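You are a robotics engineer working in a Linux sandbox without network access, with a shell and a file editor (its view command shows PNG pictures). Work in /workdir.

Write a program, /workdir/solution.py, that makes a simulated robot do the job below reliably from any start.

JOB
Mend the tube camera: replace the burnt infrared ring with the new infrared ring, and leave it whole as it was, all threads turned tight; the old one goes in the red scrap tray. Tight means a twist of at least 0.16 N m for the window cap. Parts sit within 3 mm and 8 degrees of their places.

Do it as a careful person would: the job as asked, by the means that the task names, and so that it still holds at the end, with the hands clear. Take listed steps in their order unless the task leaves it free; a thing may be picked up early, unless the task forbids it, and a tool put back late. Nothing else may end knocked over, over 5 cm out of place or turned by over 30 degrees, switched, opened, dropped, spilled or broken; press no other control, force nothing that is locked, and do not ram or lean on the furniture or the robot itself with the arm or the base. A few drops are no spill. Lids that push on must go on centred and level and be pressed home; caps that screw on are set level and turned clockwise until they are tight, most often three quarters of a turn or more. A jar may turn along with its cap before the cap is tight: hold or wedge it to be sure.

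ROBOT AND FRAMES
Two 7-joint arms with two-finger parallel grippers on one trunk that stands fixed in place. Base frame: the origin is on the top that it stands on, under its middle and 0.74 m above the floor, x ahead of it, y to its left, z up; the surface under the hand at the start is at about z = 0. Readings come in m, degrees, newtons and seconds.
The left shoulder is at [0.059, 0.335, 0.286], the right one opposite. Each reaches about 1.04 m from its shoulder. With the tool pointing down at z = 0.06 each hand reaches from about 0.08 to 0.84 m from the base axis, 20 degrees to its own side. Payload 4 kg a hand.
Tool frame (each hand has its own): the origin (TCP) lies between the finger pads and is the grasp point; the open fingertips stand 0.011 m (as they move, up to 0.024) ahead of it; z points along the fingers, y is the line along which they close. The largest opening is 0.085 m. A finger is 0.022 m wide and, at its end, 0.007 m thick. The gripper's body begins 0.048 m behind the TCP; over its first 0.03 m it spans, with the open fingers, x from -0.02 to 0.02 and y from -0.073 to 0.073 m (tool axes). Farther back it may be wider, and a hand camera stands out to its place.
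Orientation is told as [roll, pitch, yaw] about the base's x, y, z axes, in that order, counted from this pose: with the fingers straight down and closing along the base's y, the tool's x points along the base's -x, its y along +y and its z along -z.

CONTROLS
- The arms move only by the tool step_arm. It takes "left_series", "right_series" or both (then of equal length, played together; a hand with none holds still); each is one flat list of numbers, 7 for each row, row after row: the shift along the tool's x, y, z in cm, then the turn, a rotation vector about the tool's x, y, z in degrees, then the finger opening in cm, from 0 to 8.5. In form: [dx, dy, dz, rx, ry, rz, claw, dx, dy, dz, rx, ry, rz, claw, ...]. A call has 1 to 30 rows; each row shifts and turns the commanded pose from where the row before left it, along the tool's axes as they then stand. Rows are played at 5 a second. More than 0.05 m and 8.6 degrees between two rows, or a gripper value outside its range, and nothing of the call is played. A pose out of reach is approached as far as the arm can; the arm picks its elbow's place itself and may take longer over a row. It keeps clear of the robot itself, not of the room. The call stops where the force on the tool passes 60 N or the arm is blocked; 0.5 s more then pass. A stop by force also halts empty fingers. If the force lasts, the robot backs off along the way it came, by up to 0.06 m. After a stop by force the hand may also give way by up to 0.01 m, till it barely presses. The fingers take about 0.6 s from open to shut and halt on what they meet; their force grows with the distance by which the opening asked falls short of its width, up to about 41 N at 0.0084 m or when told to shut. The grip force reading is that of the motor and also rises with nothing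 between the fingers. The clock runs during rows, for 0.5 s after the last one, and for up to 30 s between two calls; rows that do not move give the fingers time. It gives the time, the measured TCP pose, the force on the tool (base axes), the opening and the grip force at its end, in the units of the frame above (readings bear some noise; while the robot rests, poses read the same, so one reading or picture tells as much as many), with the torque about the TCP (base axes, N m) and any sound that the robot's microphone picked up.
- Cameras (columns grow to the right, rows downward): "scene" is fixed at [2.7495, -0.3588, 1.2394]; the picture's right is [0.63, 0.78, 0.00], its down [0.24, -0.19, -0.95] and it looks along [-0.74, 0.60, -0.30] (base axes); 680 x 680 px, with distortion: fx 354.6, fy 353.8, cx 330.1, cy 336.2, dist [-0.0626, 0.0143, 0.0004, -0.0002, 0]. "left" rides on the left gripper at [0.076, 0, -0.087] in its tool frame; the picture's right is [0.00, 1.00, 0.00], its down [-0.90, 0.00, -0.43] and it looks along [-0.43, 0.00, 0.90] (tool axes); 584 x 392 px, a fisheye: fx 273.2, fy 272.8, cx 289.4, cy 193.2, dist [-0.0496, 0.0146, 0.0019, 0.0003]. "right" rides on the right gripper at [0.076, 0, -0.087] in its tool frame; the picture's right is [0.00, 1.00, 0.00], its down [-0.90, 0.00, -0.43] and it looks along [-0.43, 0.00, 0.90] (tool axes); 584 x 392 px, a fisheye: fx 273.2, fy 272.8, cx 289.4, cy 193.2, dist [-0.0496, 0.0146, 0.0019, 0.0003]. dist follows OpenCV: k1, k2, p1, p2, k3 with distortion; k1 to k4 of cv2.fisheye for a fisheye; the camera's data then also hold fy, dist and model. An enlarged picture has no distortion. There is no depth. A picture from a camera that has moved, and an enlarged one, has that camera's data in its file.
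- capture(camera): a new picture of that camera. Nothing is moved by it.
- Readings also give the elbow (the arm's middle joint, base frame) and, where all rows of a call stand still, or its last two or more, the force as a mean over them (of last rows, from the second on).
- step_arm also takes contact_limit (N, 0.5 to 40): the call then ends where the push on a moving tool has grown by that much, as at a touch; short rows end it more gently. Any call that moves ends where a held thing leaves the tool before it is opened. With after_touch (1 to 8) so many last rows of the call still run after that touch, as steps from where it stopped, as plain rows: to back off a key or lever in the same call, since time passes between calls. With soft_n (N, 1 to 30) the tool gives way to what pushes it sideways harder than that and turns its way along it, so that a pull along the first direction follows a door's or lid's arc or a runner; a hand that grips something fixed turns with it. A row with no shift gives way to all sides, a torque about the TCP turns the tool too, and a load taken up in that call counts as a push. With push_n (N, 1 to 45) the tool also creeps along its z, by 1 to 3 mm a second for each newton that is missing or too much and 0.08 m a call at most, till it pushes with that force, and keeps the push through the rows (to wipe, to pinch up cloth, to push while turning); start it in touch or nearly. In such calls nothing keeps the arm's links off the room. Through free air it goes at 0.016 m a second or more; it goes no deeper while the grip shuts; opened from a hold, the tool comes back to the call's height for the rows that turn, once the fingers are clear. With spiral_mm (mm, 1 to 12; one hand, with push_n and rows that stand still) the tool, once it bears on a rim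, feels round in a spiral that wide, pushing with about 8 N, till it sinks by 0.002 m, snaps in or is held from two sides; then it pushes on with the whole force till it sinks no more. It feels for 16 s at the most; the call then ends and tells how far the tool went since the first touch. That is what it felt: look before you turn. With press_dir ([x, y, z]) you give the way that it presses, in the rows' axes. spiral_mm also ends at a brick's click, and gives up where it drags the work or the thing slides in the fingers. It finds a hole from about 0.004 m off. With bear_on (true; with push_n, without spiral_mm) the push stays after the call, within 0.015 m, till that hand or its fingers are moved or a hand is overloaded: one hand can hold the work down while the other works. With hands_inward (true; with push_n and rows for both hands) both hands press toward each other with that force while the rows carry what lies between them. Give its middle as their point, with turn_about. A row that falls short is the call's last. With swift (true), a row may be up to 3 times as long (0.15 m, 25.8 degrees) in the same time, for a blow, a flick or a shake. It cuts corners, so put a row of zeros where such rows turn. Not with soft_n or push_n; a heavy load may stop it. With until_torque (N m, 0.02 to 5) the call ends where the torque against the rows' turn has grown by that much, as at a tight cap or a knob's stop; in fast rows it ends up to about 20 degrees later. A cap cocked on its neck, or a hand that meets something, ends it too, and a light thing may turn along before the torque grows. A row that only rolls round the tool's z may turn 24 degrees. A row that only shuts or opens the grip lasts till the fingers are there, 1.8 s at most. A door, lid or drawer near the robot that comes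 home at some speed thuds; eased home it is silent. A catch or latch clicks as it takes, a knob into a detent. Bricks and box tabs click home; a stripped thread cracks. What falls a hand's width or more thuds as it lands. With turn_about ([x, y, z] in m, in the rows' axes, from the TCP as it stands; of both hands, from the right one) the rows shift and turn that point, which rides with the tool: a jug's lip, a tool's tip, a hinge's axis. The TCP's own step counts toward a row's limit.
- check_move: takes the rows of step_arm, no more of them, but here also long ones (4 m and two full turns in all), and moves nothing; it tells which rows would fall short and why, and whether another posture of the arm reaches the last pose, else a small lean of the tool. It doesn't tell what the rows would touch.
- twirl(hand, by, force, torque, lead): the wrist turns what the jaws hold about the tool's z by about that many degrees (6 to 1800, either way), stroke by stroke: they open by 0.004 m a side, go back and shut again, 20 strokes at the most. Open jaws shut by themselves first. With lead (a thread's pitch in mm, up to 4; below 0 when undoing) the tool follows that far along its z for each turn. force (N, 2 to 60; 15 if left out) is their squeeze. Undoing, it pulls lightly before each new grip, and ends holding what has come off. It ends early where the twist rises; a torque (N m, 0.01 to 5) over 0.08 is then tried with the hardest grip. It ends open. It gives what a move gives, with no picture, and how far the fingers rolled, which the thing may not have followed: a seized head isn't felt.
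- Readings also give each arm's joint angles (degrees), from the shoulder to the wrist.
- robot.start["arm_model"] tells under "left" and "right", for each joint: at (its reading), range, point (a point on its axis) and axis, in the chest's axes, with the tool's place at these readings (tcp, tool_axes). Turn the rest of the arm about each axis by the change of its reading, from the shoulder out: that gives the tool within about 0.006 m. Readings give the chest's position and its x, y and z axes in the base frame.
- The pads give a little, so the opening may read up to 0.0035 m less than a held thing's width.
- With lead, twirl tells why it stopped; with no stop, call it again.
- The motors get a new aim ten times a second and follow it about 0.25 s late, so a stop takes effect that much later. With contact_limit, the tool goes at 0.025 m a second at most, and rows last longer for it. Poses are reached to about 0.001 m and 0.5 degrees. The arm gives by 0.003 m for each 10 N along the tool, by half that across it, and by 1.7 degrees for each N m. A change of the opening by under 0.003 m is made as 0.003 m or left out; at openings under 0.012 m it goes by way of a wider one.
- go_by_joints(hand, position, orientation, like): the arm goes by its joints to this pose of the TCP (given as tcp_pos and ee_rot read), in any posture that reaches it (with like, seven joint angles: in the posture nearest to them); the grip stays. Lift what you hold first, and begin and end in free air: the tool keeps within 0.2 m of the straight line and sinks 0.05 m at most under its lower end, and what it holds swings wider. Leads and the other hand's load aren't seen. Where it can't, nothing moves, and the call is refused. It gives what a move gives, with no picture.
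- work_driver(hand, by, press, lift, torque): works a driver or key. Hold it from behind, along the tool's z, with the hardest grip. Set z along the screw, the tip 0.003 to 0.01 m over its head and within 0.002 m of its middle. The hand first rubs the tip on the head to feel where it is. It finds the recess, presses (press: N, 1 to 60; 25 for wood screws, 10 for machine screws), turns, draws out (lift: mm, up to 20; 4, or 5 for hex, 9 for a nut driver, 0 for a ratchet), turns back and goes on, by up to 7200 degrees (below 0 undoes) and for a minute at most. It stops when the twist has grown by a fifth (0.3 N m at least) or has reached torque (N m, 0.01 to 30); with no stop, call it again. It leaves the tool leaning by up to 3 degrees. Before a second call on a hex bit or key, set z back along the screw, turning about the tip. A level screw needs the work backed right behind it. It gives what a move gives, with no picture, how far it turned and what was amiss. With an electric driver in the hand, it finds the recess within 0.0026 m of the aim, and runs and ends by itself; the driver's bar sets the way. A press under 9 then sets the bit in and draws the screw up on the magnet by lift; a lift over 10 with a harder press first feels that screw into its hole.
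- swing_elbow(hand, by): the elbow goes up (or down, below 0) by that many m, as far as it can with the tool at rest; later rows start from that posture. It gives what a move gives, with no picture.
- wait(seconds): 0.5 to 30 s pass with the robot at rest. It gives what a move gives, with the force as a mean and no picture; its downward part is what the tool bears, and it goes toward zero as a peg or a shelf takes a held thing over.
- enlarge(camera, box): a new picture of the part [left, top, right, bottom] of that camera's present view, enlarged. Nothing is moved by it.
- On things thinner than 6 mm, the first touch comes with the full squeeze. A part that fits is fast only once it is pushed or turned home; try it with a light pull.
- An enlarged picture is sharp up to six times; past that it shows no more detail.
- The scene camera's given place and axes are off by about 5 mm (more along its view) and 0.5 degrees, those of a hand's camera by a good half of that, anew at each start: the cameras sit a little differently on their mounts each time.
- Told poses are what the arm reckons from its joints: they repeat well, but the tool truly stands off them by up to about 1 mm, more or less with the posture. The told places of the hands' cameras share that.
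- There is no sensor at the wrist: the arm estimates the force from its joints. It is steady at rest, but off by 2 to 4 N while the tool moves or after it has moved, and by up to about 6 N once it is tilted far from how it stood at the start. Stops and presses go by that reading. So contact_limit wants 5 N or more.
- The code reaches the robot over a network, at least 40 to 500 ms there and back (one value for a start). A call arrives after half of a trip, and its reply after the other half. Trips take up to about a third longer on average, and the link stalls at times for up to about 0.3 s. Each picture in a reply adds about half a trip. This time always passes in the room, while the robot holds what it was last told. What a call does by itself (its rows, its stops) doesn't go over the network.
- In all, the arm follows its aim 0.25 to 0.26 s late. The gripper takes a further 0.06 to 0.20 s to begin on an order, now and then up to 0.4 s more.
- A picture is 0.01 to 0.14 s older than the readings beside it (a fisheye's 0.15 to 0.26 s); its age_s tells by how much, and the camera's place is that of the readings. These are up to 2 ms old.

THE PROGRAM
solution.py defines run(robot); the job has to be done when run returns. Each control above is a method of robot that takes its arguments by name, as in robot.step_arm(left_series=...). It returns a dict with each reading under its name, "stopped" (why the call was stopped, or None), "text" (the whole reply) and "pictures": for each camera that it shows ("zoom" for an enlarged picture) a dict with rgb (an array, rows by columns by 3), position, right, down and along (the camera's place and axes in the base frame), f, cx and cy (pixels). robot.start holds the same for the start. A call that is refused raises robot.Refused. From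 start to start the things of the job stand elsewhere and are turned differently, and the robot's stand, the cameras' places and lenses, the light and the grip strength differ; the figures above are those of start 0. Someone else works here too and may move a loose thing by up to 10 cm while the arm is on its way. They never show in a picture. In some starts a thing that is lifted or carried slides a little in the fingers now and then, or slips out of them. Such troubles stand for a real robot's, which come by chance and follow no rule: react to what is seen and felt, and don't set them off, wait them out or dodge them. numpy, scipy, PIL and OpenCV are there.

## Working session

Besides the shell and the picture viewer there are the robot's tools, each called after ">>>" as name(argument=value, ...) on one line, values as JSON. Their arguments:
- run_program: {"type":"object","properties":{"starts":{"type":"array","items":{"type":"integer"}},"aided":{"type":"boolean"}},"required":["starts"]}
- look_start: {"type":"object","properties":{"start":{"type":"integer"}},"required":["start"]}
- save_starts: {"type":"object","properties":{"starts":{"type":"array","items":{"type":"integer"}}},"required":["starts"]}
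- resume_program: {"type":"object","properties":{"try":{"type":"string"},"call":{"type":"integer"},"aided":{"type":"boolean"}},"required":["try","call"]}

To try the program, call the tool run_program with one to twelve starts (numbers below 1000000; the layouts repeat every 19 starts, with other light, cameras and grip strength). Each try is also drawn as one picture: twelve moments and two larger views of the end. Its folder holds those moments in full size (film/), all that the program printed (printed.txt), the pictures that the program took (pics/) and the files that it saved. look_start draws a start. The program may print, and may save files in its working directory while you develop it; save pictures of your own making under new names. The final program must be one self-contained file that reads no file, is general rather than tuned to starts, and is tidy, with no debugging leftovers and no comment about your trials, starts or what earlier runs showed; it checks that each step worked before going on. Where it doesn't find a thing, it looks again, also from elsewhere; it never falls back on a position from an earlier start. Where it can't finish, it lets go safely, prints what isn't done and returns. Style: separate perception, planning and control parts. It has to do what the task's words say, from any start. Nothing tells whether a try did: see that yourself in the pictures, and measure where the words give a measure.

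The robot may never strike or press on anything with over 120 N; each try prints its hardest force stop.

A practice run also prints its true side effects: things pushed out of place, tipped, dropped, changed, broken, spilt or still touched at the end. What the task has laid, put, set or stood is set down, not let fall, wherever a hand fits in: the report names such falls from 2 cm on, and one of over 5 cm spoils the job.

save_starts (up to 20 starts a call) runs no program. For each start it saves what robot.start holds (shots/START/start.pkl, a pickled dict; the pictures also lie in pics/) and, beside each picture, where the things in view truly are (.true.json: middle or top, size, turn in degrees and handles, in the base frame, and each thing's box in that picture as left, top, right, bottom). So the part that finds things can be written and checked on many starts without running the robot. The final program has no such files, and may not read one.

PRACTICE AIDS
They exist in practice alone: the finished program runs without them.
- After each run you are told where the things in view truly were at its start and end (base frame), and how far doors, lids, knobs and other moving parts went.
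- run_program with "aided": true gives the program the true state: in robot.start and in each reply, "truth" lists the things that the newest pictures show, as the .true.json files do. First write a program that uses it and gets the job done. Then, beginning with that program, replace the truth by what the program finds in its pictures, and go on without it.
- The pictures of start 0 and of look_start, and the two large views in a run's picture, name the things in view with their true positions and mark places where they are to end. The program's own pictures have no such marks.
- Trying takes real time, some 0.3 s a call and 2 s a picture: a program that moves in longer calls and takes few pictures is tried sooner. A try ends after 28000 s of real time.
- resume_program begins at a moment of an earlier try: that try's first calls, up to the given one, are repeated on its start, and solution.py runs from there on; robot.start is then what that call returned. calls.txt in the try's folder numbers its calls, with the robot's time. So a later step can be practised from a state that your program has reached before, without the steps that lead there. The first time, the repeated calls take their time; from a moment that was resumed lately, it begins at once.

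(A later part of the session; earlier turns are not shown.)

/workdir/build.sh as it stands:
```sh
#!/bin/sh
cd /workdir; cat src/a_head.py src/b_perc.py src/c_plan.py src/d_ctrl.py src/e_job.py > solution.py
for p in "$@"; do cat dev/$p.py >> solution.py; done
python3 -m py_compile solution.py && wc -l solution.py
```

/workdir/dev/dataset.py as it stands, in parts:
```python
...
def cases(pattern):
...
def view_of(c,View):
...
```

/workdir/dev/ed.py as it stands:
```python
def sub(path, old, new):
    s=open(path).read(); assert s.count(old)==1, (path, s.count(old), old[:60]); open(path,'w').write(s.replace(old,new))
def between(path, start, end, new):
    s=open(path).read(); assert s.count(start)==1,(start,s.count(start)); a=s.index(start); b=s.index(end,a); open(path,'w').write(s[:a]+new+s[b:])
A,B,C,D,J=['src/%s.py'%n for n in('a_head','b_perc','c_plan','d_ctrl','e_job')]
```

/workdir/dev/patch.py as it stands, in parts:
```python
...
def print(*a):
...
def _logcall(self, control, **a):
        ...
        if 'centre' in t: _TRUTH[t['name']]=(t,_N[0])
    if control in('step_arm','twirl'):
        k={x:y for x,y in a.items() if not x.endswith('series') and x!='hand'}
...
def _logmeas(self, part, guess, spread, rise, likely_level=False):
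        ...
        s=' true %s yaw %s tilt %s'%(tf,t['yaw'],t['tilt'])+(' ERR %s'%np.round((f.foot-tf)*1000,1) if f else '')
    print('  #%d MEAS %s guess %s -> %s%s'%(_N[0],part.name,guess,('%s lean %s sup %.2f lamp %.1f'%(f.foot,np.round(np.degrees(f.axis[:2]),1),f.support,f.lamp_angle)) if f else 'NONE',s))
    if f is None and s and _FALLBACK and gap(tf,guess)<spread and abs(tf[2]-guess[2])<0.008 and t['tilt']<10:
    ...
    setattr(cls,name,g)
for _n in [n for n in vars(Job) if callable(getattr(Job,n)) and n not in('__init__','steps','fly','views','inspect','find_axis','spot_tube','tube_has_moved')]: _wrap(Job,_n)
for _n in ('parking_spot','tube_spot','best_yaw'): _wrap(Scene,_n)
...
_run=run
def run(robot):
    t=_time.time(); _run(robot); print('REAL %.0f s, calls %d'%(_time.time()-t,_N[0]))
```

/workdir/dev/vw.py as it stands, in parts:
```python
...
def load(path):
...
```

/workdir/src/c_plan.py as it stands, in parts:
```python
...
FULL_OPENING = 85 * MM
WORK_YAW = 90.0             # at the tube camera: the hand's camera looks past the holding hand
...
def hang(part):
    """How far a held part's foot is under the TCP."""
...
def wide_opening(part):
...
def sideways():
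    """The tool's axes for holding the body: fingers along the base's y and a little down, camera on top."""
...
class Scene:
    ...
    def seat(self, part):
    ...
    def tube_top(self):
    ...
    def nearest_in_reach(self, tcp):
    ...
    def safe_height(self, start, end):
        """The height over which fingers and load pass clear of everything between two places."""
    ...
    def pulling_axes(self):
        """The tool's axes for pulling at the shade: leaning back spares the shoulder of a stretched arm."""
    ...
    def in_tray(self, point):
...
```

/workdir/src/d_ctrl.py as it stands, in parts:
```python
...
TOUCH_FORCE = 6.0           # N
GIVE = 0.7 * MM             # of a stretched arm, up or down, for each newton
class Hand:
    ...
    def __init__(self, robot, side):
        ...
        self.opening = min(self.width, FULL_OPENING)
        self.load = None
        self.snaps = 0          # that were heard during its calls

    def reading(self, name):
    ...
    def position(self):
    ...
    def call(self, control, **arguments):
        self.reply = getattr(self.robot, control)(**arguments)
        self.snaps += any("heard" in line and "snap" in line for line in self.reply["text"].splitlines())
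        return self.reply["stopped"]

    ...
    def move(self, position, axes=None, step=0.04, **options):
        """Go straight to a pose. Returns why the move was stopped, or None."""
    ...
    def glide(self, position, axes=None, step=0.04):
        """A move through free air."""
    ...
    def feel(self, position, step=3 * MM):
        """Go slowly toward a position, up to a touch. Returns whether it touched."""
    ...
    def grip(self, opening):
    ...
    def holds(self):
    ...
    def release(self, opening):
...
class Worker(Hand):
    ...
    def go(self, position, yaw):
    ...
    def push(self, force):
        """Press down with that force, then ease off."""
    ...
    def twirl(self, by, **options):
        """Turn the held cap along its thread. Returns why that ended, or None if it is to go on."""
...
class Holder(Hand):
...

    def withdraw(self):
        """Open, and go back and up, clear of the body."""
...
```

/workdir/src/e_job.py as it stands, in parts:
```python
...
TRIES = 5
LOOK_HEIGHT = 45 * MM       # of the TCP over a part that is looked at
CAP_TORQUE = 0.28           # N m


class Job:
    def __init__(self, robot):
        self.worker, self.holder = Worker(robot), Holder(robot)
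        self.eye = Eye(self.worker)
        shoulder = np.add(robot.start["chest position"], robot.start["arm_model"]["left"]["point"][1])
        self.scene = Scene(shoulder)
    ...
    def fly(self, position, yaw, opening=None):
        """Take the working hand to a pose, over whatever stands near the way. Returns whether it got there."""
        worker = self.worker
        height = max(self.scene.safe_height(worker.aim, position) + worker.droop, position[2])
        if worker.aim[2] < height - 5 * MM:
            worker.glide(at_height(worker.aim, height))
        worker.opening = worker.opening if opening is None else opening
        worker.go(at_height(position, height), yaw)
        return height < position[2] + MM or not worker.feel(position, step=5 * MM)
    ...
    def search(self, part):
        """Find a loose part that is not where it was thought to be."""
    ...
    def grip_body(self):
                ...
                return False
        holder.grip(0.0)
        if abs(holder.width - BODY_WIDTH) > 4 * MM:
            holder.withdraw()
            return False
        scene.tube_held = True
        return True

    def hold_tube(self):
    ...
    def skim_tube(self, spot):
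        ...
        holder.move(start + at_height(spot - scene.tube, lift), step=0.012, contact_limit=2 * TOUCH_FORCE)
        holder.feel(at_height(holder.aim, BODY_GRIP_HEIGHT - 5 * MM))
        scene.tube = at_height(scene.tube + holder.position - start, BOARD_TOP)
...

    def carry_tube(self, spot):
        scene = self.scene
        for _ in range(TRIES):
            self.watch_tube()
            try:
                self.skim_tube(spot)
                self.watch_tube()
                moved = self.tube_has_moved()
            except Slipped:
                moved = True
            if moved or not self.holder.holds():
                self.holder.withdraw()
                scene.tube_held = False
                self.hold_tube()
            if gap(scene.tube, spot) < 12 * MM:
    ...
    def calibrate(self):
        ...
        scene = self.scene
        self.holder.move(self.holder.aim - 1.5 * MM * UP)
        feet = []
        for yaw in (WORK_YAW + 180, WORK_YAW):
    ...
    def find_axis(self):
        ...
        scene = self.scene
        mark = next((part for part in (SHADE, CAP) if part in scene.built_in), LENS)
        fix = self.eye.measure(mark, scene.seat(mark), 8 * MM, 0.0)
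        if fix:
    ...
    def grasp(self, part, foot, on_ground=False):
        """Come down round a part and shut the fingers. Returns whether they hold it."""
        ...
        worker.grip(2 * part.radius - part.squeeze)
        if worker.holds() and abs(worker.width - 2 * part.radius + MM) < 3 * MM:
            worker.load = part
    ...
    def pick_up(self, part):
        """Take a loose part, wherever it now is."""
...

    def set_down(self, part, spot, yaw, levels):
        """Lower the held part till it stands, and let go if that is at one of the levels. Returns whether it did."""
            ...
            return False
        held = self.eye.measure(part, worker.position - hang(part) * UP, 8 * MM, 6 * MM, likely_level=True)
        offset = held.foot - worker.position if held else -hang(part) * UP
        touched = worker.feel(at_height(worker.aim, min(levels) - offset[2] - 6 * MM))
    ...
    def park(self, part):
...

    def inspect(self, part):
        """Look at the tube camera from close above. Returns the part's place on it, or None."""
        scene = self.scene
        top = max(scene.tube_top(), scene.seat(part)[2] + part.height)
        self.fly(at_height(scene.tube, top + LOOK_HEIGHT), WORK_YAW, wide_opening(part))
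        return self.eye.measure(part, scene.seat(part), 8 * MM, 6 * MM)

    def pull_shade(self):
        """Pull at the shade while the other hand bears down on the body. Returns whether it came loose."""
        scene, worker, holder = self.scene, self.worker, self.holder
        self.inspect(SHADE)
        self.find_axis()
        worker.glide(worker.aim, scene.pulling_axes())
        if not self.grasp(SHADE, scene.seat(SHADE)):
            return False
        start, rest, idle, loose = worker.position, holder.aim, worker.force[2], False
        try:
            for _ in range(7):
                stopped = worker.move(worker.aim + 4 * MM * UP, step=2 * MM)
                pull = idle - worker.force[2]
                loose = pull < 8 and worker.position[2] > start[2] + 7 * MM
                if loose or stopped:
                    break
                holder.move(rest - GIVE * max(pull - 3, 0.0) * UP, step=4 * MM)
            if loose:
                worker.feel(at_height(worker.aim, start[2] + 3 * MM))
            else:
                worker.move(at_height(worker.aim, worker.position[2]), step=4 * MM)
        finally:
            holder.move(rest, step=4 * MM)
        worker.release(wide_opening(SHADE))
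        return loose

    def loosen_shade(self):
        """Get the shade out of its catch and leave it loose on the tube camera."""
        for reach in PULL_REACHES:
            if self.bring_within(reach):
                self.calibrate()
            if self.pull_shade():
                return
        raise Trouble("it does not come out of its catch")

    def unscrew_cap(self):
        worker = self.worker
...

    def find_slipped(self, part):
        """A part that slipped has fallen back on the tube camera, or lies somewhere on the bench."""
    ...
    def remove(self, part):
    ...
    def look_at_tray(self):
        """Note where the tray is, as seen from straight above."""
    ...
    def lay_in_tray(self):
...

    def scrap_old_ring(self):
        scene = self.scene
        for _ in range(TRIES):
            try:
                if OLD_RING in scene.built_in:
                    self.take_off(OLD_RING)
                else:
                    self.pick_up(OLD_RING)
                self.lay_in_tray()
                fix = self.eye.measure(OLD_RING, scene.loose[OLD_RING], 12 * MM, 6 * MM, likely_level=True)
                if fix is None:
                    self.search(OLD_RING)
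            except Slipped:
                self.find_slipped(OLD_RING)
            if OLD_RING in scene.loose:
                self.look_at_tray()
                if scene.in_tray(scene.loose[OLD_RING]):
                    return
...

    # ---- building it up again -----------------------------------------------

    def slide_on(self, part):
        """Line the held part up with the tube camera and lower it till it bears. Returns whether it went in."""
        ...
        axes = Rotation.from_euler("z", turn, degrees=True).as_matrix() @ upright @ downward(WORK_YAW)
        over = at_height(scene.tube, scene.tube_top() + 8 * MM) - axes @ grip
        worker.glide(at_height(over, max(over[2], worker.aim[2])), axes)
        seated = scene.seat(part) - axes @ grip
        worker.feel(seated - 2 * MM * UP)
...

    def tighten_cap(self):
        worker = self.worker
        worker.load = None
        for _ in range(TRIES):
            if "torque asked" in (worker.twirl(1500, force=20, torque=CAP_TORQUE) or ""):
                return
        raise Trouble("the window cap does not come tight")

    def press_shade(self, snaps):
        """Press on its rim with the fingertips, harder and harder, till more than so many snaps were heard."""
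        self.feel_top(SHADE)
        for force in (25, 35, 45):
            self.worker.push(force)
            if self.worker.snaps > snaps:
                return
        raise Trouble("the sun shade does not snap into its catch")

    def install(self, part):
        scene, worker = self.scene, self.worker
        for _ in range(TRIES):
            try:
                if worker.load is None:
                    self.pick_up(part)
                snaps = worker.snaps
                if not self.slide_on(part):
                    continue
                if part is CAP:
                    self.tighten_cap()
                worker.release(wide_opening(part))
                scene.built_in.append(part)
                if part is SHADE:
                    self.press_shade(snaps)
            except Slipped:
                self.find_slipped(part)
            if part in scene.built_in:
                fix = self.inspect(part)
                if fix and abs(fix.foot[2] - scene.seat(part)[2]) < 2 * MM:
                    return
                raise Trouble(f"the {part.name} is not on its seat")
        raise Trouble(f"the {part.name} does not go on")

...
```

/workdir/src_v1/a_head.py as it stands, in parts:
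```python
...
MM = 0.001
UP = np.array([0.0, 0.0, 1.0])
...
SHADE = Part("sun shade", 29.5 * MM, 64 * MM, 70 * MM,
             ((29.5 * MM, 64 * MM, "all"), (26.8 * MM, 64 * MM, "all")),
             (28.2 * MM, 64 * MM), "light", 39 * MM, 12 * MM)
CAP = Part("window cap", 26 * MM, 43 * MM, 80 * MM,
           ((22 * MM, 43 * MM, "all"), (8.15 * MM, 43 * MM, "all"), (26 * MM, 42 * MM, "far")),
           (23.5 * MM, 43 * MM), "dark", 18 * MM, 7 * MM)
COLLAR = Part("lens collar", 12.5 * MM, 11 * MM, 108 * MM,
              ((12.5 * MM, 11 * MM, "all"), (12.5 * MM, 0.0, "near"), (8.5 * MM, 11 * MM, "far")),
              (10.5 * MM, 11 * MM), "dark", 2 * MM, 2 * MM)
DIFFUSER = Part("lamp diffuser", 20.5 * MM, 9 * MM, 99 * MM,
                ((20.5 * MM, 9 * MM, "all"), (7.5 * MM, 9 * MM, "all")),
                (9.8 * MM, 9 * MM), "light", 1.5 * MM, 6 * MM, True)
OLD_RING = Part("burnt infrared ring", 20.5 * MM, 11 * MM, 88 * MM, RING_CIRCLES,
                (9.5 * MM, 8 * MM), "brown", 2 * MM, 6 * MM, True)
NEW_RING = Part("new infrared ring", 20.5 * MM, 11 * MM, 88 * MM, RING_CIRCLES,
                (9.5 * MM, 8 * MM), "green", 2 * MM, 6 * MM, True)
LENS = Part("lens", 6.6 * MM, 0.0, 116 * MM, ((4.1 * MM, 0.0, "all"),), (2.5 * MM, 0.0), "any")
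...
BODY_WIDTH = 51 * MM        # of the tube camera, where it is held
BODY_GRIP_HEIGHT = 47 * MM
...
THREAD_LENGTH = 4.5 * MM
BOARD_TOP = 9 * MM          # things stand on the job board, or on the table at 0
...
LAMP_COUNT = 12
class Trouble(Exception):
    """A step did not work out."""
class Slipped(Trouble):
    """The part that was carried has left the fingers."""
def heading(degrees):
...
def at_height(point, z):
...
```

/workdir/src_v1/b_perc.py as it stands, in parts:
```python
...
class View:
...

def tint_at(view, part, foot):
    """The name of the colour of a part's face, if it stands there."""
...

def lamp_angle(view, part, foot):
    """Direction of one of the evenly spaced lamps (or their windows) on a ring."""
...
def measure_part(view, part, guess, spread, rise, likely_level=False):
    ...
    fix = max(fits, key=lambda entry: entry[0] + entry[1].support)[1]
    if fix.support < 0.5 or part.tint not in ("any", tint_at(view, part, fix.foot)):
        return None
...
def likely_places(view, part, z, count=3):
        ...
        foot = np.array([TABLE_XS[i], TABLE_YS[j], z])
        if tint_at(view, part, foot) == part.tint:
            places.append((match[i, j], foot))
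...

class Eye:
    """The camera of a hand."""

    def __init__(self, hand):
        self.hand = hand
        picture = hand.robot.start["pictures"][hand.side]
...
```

```bash
cd /workdir && cp -r src src_v2 && cat > dev/e1.py <<'EOF'
exec(open('dev/ed.py').read())
# ---- parts
sub(A,'"dark", 2 * MM, 2 * MM)','"dark", 2.5 * MM, 4.5 * MM)')
sub(A,'"light", 1.5 * MM, 6 * MM, True)','"light", 2 * MM, 6 * MM, True)')
# ---- perception
between(B,'def tint_at(','def lamp_angle(','''def has_tint(view, part, foot):
    """Whether a part's face shows in that part's colour, if it stands there."""
    around = heading(np.linspace(0, 360, 60, endpoint=False))[None]
    top = foot + part.face[1] * UP
    face = np.median(view.colours(top + around * part.face[0])[0], axis=0) + 10
    ground = np.percentile(view.colours(top + around * (part.radius + 12 * MM))[0].mean(axis=1), 70) + 10
    red, green, blue = np.log(face)
    grey, brightness = abs(red - green) < 0.12, face.mean() / ground
    return {"green": green - red > 0.18 and green > blue, "brown": 0.07 < red - green < 0.7, "any": True,
            "dark": grey and brightness < 0.85, "light": grey and brightness > 0.5}[part.tint]


''')
sub(B,'if fix.support < 0.5 or part.tint not in ("any", tint_at(view, part, fix.foot)):','if fix.support < 0.5 or not has_tint(view, part, fix.foot):')
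sub(B,'if tint_at(view, part, foot) == part.tint:','if has_tint(view, part, foot):')
sub(B,'== 0\n\n\n\nclass Eye','== 0\n\n\nclass Eye')
# ---- control
sub(D,'''        self.load = None
        self.snaps = 0''','''        self.load = None
        self.partner = None     # the other hand
        self.snaps = 0''')
sub(D,'''        self.reply = getattr(self.robot, control)(**arguments)
        self.snaps += any("heard" in line and "snap" in line for line in self.reply["text"].splitlines())
''','''        self.reply = self.partner.reply = getattr(self.robot, control)(**arguments)
        self.snaps += any("heard" in line and "snap" in line for line in self.reply["text"].splitlines())
        if self.reply["stopped"]:
            self.partner.aim = self.partner.position        # a stop halts both arms where they are
''')
sub(D,'''    def withdraw(self):''','''    def regrip(self):
        """Let the body stand freely, and take hold of it anew. Returns whether it is between the fingers."""
        self.release(BODY_WIDTH + 12 * MM)
        self.aim, self.axes = self.position, self.measured_axes
        self.move(at_height(self.aim, BOARD_TOP + BODY_GRIP_HEIGHT), sideways())
        return self.clasp()

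    def clasp(self):
        self.grip(0.0)
        return abs(self.width - BODY_WIDTH) < 4 * MM

    def withdraw(self):''')
# ---- job
sub(J,'''        self.eye = Eye(self.worker)
''','''        self.worker.partner, self.holder.partner = self.holder, self.worker
        self.eye = Eye(self.worker)
''')
sub(J,'''        height = max(self.scene.safe_height(worker.aim, position) + worker.droop, position[2])
''','''        height = self.scene.safe_height(worker.aim, position) + worker.droop
''')
sub(J,'worker.go(at_height(position, height), yaw)','worker.go(at_height(position, max(height, position[2])), yaw)')
sub(J,'''        holder.grip(0.0)
        if abs(holder.width - BODY_WIDTH) > 4 * MM:
            holder.withdraw()
            return False
        scene.tube_held = True
        return True
''','''        scene.tube_held = holder.clasp()
        if not scene.tube_held:
            holder.withdraw()
        return scene.tube_held
''')
between(J,'        holder.feel(at_height(holder.aim, BODY_GRIP_HEIGHT - 5 * MM))','    def carry_tube','''        for _ in range(TRIES):
            if holder.position[2] > start[2] + 2 * MM:
                holder.feel(at_height(holder.aim, start[2] - 4 * MM))
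        scene.tube = at_height(scene.tube + holder.position - start, BOARD_TOP)
        holder.regrip()

    def settle_tube(self):
        """Make sure that the tube camera stands on the bench after a pull at it."""
        if not self.holder.regrip():
            raise Trouble("the tube camera has left the right hand")

''')
sub(J,'''        self.holder.move(self.holder.aim - 1.5 * MM * UP)
''','')
sub(J,'''        mark = next((part for part in (SHADE, CAP) if part in scene.built_in), LENS)
''','''        mark = CAP if CAP in scene.built_in else LENS
''')
between(J,'    def inspect(','    def loosen_shade','''    def inspect(self, part):
        """Look at the tube camera from close above. Returns the part's place on it, or None."""
        scene = self.scene
        top = max(scene.tube_top(), scene.seat(part)[2] + part.height)
        self.fly(at_height(scene.tube, top + LOOK_HEIGHT), WORK_YAW, wide_opening(part))
        fix = self.eye.measure(part, scene.seat(part) + 3 * MM * UP, 8 * MM, 8 * MM)
        if fix is None or fix.foot[2] < scene.seat(part)[2] - 5 * MM:
            return None
        scene.tube = at_height(fix.foot, scene.tube[2])
        return fix

    def pull_shade(self):
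        """Pull at the shade while the other hand bears down on the body. Returns whether it came loose."""
        worker, holder = self.worker, self.holder
        fix = self.inspect(SHADE)
        if fix is None:
            return False
        worker.glide(worker.aim, self.scene.pulling_axes())
        if not self.grasp(SHADE, fix.foot):
            return False
        start, rest, idle = worker.aim, holder.aim, worker.force[2]
        limit = worker.position[2] - holder.position[2] + 7 * MM
        worker.load = None

        def loose():
            return worker.position[2] - holder.position[2] > limit

        for _ in range(7):
            if loose() or worker.move(worker.aim + 4 * MM * UP, step=2 * MM) or loose():
                break
            holder.move(rest - GIVE * max(idle - worker.force[2] - 3, 0.0) * UP, step=4 * MM)
        came_loose = loose() and worker.holds()
        if came_loose:
            holder.move(rest, step=4 * MM)
        worker.move(start + (4 * MM if came_loose else 0.0) * UP, step=3 * MM)
        worker.release(wide_opening(SHADE))
        self.settle_tube()
        return came_loose

''')
between(J,'    def unscrew_cap(','    def find_slipped','''    def unscrew_cap(self, torque):
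        """Turn the cap back till it is off its thread or stands against that torque, and end holding it."""
        for _ in range(TRIES):
            if self.worker.twirl(-1080, force=30, torque=torque):
                break
        self.worker.grip(2 * CAP.radius - CAP.squeeze)

    def take_off(self, part):
        """Take the topmost part off the tube camera."""
        scene, worker = self.scene, self.worker
        for attempt in range(TRIES):
            if part is SHADE:
                self.loosen_shade()
            fix = self.inspect(part)
            if fix is None or not self.grasp(part, fix.foot):
                continue
            if part is OLD_RING:
                self.lamp_angle = fix.lamp_angle
            if part is CAP:
                self.unscrew_cap(0.5 + 0.25 * attempt)
            start = worker.aim
            scene.built_in.remove(part)
            if not worker.move(at_height(start, scene.tube_top() + hang(part) + 10 * MM), step=5 * MM,
                               contact_limit=2 * TOUCH_FORCE):
                return
            scene.built_in.append(part)
            worker.feel(start)
            worker.release(wide_opening(part))
            self.settle_tube()
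        raise Trouble(f"the {part.name} could not be taken off")

    def take(self, part):
        """Get a part into the fingers, from the tube camera or from the bench."""
        if part in self.scene.built_in:
            self.take_off(part)
        elif self.worker.load is None:
            self.pick_up(part)

''')
between(J,'    def scrap_old_ring(','    # ---- building it up','''    def scrap_old_ring(self):
        scene = self.scene
        for _ in range(TRIES):
            try:
                self.take(OLD_RING)
                self.lay_in_tray()
            except Slipped:
                self.find_slipped(OLD_RING)
                continue
            if self.eye.measure(OLD_RING, scene.loose[OLD_RING], 12 * MM, 6 * MM, likely_level=True) is None:
                self.search(OLD_RING)
            self.look_at_tray()
            if scene.in_tray(scene.loose[OLD_RING]):
                return
        raise Trouble("the burnt ring does not lie in the tray")

''')
sub(J,'''    def slide_on(self, part):''','''    def slide_on(self, part, nudge):''')
sub(J,'over = at_height(scene.tube, scene.tube_top() + 8 * MM) - axes @ grip','over = at_height(scene.tube, scene.tube_top() + 8 * MM) + nudge - axes @ grip')
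sub(J,'seated = scene.seat(part) - axes @ grip','seated = scene.seat(part) + nudge - axes @ grip')
between(J,'    def tighten_cap(','def run(robot)','''    def tighten_cap(self):
        """Returns whether the cap came tight."""
        for _ in range(TRIES):
            stopped = self.worker.twirl(1500, force=20, torque=CAP_TORQUE)
            if stopped and "torque asked" in stopped:
                return True
        return False

    def press_shade(self, snaps):
        """Press the held shade down, harder and harder. Returns whether more than so many snaps were heard."""
        for force in (25, 35, 45):
            self.worker.push(force)
            if self.worker.snaps > snaps:
                return True
        return False

    def fit(self, part, nudge):
        """Put the held part on the tube camera, make it fast and check it. Returns whether all of that worked."""
        scene, worker = self.scene, self.worker
        snaps = worker.snaps
        if not self.slide_on(part, nudge):
            return False
        worker.load = None
        scene.built_in.append(part)
        fast = self.tighten_cap() if part is CAP else self.press_shade(snaps) if part is SHADE else True
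        worker.release(wide_opening(part))
        fix = self.inspect(part) or self.inspect(part)
        if fix is None:
            raise Slipped(f"the {part.name} does not show on its seat")
        askew = part.lamps and abs(wrap(fix.lamp_angle - self.lamp_angle, 360 / LAMP_COUNT)) > 6
        return fast and not askew and abs(fix.foot[2] - scene.seat(part)[2]) < 2.2 * MM

    def install(self, part):
        for nudge in NUDGES:
            try:
                self.take(part)
                if self.fit(part, nudge):
                    return
            except Slipped:
                self.find_slipped(part)
        raise Trouble(f"the {part.name} does not go on")

    # ---- giving up ----------------------------------------------------------

    def let_go(self):
        """Set down what the working hand holds, and take both hands away."""
        worker = self.worker
        try:
            if worker.load:
                self.park(worker.load)
            worker.release(min(worker.width + 16 * MM, FULL_OPENING))
            worker.move(self.scene.nearest_in_reach(at_height(worker.aim, max(worker.aim[2], 0.22))))
        finally:
            if self.scene.tube_held:
                self.holder.withdraw()


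''')
sub(J,'''CAP_TORQUE = 0.28           # N m
''','''CAP_TORQUE = 0.28           # N m
NUDGES = np.vstack([np.zeros((2, 3)), 0.8 * MM * heading(np.array([0, 180, 90, 270, 45, 225]))])    # aims, try by try
''')
sub('dev/patch.py',"else 'NONE',s))","else 'NONE',s)+' ARGS %g %g %s'%(spread,rise,likely_level))")
sub('dev/patch.py',"if control in('step_arm','twirl'):","if control in('step_arm','twirl') or st or 'heard' in r['text']:")
EOF
python3 dev/e1.py && ./build.sh patch && grep -n "lens collar" runs/01[46]_*/log.txt runs/014*/printed.txt | grep -c MEAS; grep -h -A4 "> grasp lens collar" runs/016_*/log.txt runs/014*/printed.txt | grep " n3  " | cut -c1-150; cat dev/layouts.py | head -30
```

```text
1332 solution.py
19
   #146 T1055 t337 l step n3  p[ 0.5442 -0.0596  0.1448] r[ 0.   0.2 89.9] F[-0.1 -0.7  2.6] Tz0.08 w24.8 g6.9 j7 44  
   #135 T1072 t296 l step n3  p[ 0.4764 -0.1274  0.1424] r[ 0.1 -0.2 89.9] F[-0.1  0.2  0.2] Tz-0.02 w24.5 g4.6 j7 35  
   #123 T963 t289 l step n3  p[ 0.4512 -0.1546  0.1428] r[ 0.1  0.  90. ] F[0.7 0.9 2.7] Tz0.03 w25.0 g6.6 j7 30  
   #125 T936 t307 l step n3  p[ 0.541  -0.0427  0.1426] r[-0.2 -0.1 90.1] F[ 1.3 -1.3  0.9] Tz0.09 w24.3 g8.6 j7 43  
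   #105 T1133 t285 l step n3  p[0.4689 0.0501 0.1421] r[-0.1  0.  89.8] F[2.3 0.5 1.1] Tz-0.10 w24.0 g3.1 j7 54  
   #227 T1787 t495 l step n3  p[0.6736 0.0535 0.0288] r[-0.1  0.2 89.9] F[1.  1.1 0.8] Tz-0.08 w23.7 g1.1 j7 62  
   #90 t246 l step n3  p[ 0.5527 -0.0487  0.1425] r[ 0.3  0.2 90.2] F[ 0.3 -1.   2.2] Tz0.10 w25.0 g8.7 j7 44  
   #201 t411 l step n3  p[0.5844 0.0451 0.0339] r[  0.    0.1 120.1] F[-0.8 -0.5 -1. ] Tz-0.10 w23.0 g1.7 j7 25  
import json,glob,numpy as np,cv2
S=np.array([.059,.335])
tiles=[]
for s in range(19):
    T={}
    for f in glob.glob(f'shots/{s}/pics/*.true.json'):
        for t in json.load(open(f))['things']:
            if 'centre' in t: T[t['name']]=t
    im=np.full((330,450,3),255,np.uint8)
    P=lambda p:(int(225-p[1]*500),int(330-(p[0]-.15)*500))
    for n,c in(('grey job board',(200,200,200)),('tube camera leaflet',(200,120,0)),('red scrap tray',(0,0,255))):
        if n not in T: continue
        t=T[n]; a=np.radians(t['yaw']); u=np.array([np.cos(a),np.sin(a)]); v=np.array([-u[1],u[0]])
        pts=np.array([P(np.array(t['centre'][:2])+i*u*t['size'][0]/2+j*v*t['size'][1]/2) for i,j in((1,1),(1,-1),(-1,-1),(-1,1))])
        cv2.fillPoly(im,[pts],c)
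    for n,c in(('tube camera',(0,0,0)),('new infrared ring',(0,160,0))):
        t=T[n]; cv2.circle(im,P(t['centre']),int(t['size'][0]*250),c,-1)
    for r in(.5,.55,.6): cv2.circle(im,P(S),int(r*500),(180,0,180),1)
    tb=np.array(T['tube camera']['centre'][:2]); r=np.linalg.norm(tb-S)
    cv2.putText(im,f'{s} r={r:.2f}',(5,20),0,.7,(0,0,0),2)
    print(s,tb,round(r,3),'ring',T['new infrared ring']['centre'],'tray',T['red scrap tray']['centre'],T['red scrap tray']['tilt'],[k for k in T if k not in('tube camera','new infrared ring','window cap','sun shade','red scrap tray','grey job board','tube camera leaflet')])
    tiles.append(im)
tiles.append(tiles[0]*0)
cv2.imwrite('pics/layouts.png',np.vstack([np.hstack(tiles[i:i+4]) for i in range(0,20,4)]))
```

```bash
cd /workdir && cat > dev/e2.py <<'EOF'
exec(open('dev/ed.py').read())
sub(J,'''        came_loose = loose() and worker.holds()
        if came_loose:
            holder.move(rest, step=4 * MM)
        worker.move(start + (4 * MM if came_loose else 0.0) * UP, step=3 * MM)
''','''        came_loose = loose()
        worker.move(start + (4 * MM if came_loose else 0.0) * UP, step=3 * MM)
        holder.move(rest, step=4 * MM)
''')
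sub(J,'if worker.holds() and abs(worker.width - 2 * part.radius + MM) < 3 * MM:','if worker.holds() and -5 * MM < worker.width - 2 * part.radius < 2 * MM:')
sub(J,'''NUDGES = np.vstack([np.zeros((2, 3)), 0.8 * MM * heading(np.array([0, 180, 90, 270, 45, 225]))])    # aims, try by try
''','''NUDGES = np.vstack([np.zeros(3), MM * heading(np.array([0, 180, 90, 270]))])        # for a part that does not go in
''')
sub(J,'def slide_on(self, part, nudge):','def slide_on(self, part):')
between(J,'        over = at_height(scene.tube, scene.tube_top() + 8 * MM)','    def tighten_cap','''        over = at_height(scene.tube, scene.tube_top() + 8 * MM) - axes @ grip
        seated = scene.seat(part) - axes @ grip
        worker.glide(at_height(over, max(over[2], worker.aim[2])), axes)
        for nudge in NUDGES:
            worker.feel(seated + nudge - 2 * MM * UP)
            if worker.position[2] < seated[2] + 3 * MM + (THREAD_LENGTH if part is CAP else 0.0):
                return True
            worker.move(over, step=8 * MM)
        return False

''')
sub(J,'''            worker.feel(seated + nudge - 2 * MM * UP)
''','''            if nudge.any():
                worker.move(over + nudge)
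            worker.feel(seated + nudge - 2 * MM * UP)
''')
sub(J,'def fit(self, part, nudge):','def fit(self, part):')
sub(J,'if not self.slide_on(part, nudge):','if not self.slide_on(part):')
sub(J,'''        for nudge in NUDGES:
            try:
                self.take(part)
                if self.fit(part, nudge):''','''        for _ in range(TRIES):
            try:
                self.take(part)
                if self.fit(part):''')
sub(J,'''        held = self.eye.measure(part, worker.position - hang(part) * UP, 8 * MM, 6 * MM, likely_level=True)
        offset''','''        held = self.measure_held(part)
        offset''')
sub(J,'''        held = self.eye.measure(part, worker.position - hang(part) * UP, 8 * MM, 6 * MM, likely_level=True)
        if held is None''','''        held = self.measure_held(part)
        if held is None''')
sub(J,'''    def set_down(self''','''    def measure_held(self, part):
        return self.eye.measure(part, self.worker.position - hang(part) * UP, 6 * MM, 9 * MM, likely_level=True)

    def set_down(self''')
sub('dev/patch.py',"'tube_has_moved')]","'tube_has_moved','measure_held','take','watch_tube')]")
EOF
python3 dev/e2.py && ./build.sh patch && python3 - <<'EOF'
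import json,glob,numpy as np
S=np.array([.059,.335])
for s in range(19):
    T={}
    for f in glob.glob(f'/workdir/shots/{s}/pics/*.true.json'):
        for t in json.load(open(f))['things']:
            if 'centre' in t: T[t['name']]=t
    print(s,*['%s %.2f'%(n[:4],np.linalg.norm(np.array(T[n]['centre'][:2])-S)) for n in('tube camera','new infrared ring','red scrap tray')],end=' | ')
EOF
cat > dev/t6.py <<'EOF'
exec(open('src/a_head.py').read()+open('src/b_perc.py').read()); exec(open('dev/dataset.py').read())
PARTS={p.name:p for p in (SHADE,CAP,COLLAR,DIFFUSER,OLD_RING,NEW_RING,LENS)}
import collections
res=collections.defaultdict(list)
for c in cases('runs/01[46]_*'):
    part=PARTS[c['name']]
    if c['true'] is None or part is LENS or gap(c['true'],c['guess'])>0.006 or abs(c['true'][2]-c['guess'][2])>0.011: continue
    v=view_of(c,View)
    f=measure_part(v,part,c['guess']+3*MM*UP,8*MM,8*MM)
    if f is None: print('NONE',c['run'],c['n'],part.name,c['found'])
    else: res[part.name].append([*(f.foot-c['true'])*1000,f.support])
for k,v in res.items():
    v=np.array(v); print(k,len(v),'sd',v[:,:3].std(0).round(2),'max',np.abs(v[:,:3]).max(0).round(1),'sup',v[:,3].min().round(2))
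EOF
echo; time python3 dev/t6.py
```

```text
1340 solution.py
0 tube 0.47 new  0.64 red  0.63 | 1 tube 0.61 new  0.50 red  0.53 | 2 tube 0.54 new  0.65 red  0.53 | 3 tube 0.62 new  0.53 red  0.50 | 4 tube 0.59 new  0.50 red  0.49 | 5 tube 0.62 new  0.60 red  0.54 | 6 tube 0.49 new  0.57 red  0.54 | 7 tube 0.67 new  0.51 red  0.52 | 8 tube 0.59 new  0.67 red  0.50 | 9 tube 0.60 new  0.48 red  0.62 | 10 tube 0.63 new  0.53 red  0.47 | 11 tube 0.57 new  0.59 red  0.48 | 12 tube 0.66 new  0.65 red  0.53 | 13 tube 0.55 new  0.47 red  0.53 | 14 tube 0.72 new  0.67 red  0.57 | 15 tube 0.55 new  0.46 red  0.55 | 16 tube 0.58 new  0.63 red  0.48 | 17 tube 0.63 new  0.63 red  0.53 | 18 tube 0.61 new  0.64 red  0.47 | 
NONE 016_start6 18 sun shade [0.4694 0.0491 0.0821]
NONE 016_start7 8 sun shade None
new infrared ring 26 sd [1.96 0.97 1.73] max [5.1 3.2 4.5] sup 0.8
sun shade 247 sd [1.32 1.21 1.45] max [4.9 5.  5.1] sup 0.67
window cap 28 sd [0.47 0.59 0.61] max [1.1 1.4 2.6] sup 0.77
lens collar 19 sd [0.39 0.73 0.81] max [1.  1.6 2.1] sup 0.7
lamp diffuser 20 sd [0.48 0.62 0.73] max [1.  1.5 2.3] sup 0.75
burnt infrared ring 18 sd [0.51 0.59 0.46] max [0.7 1.7 2.1] sup 0.79
real	0m54.730s
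user	0m54.390s
sys	0m0.257s
```

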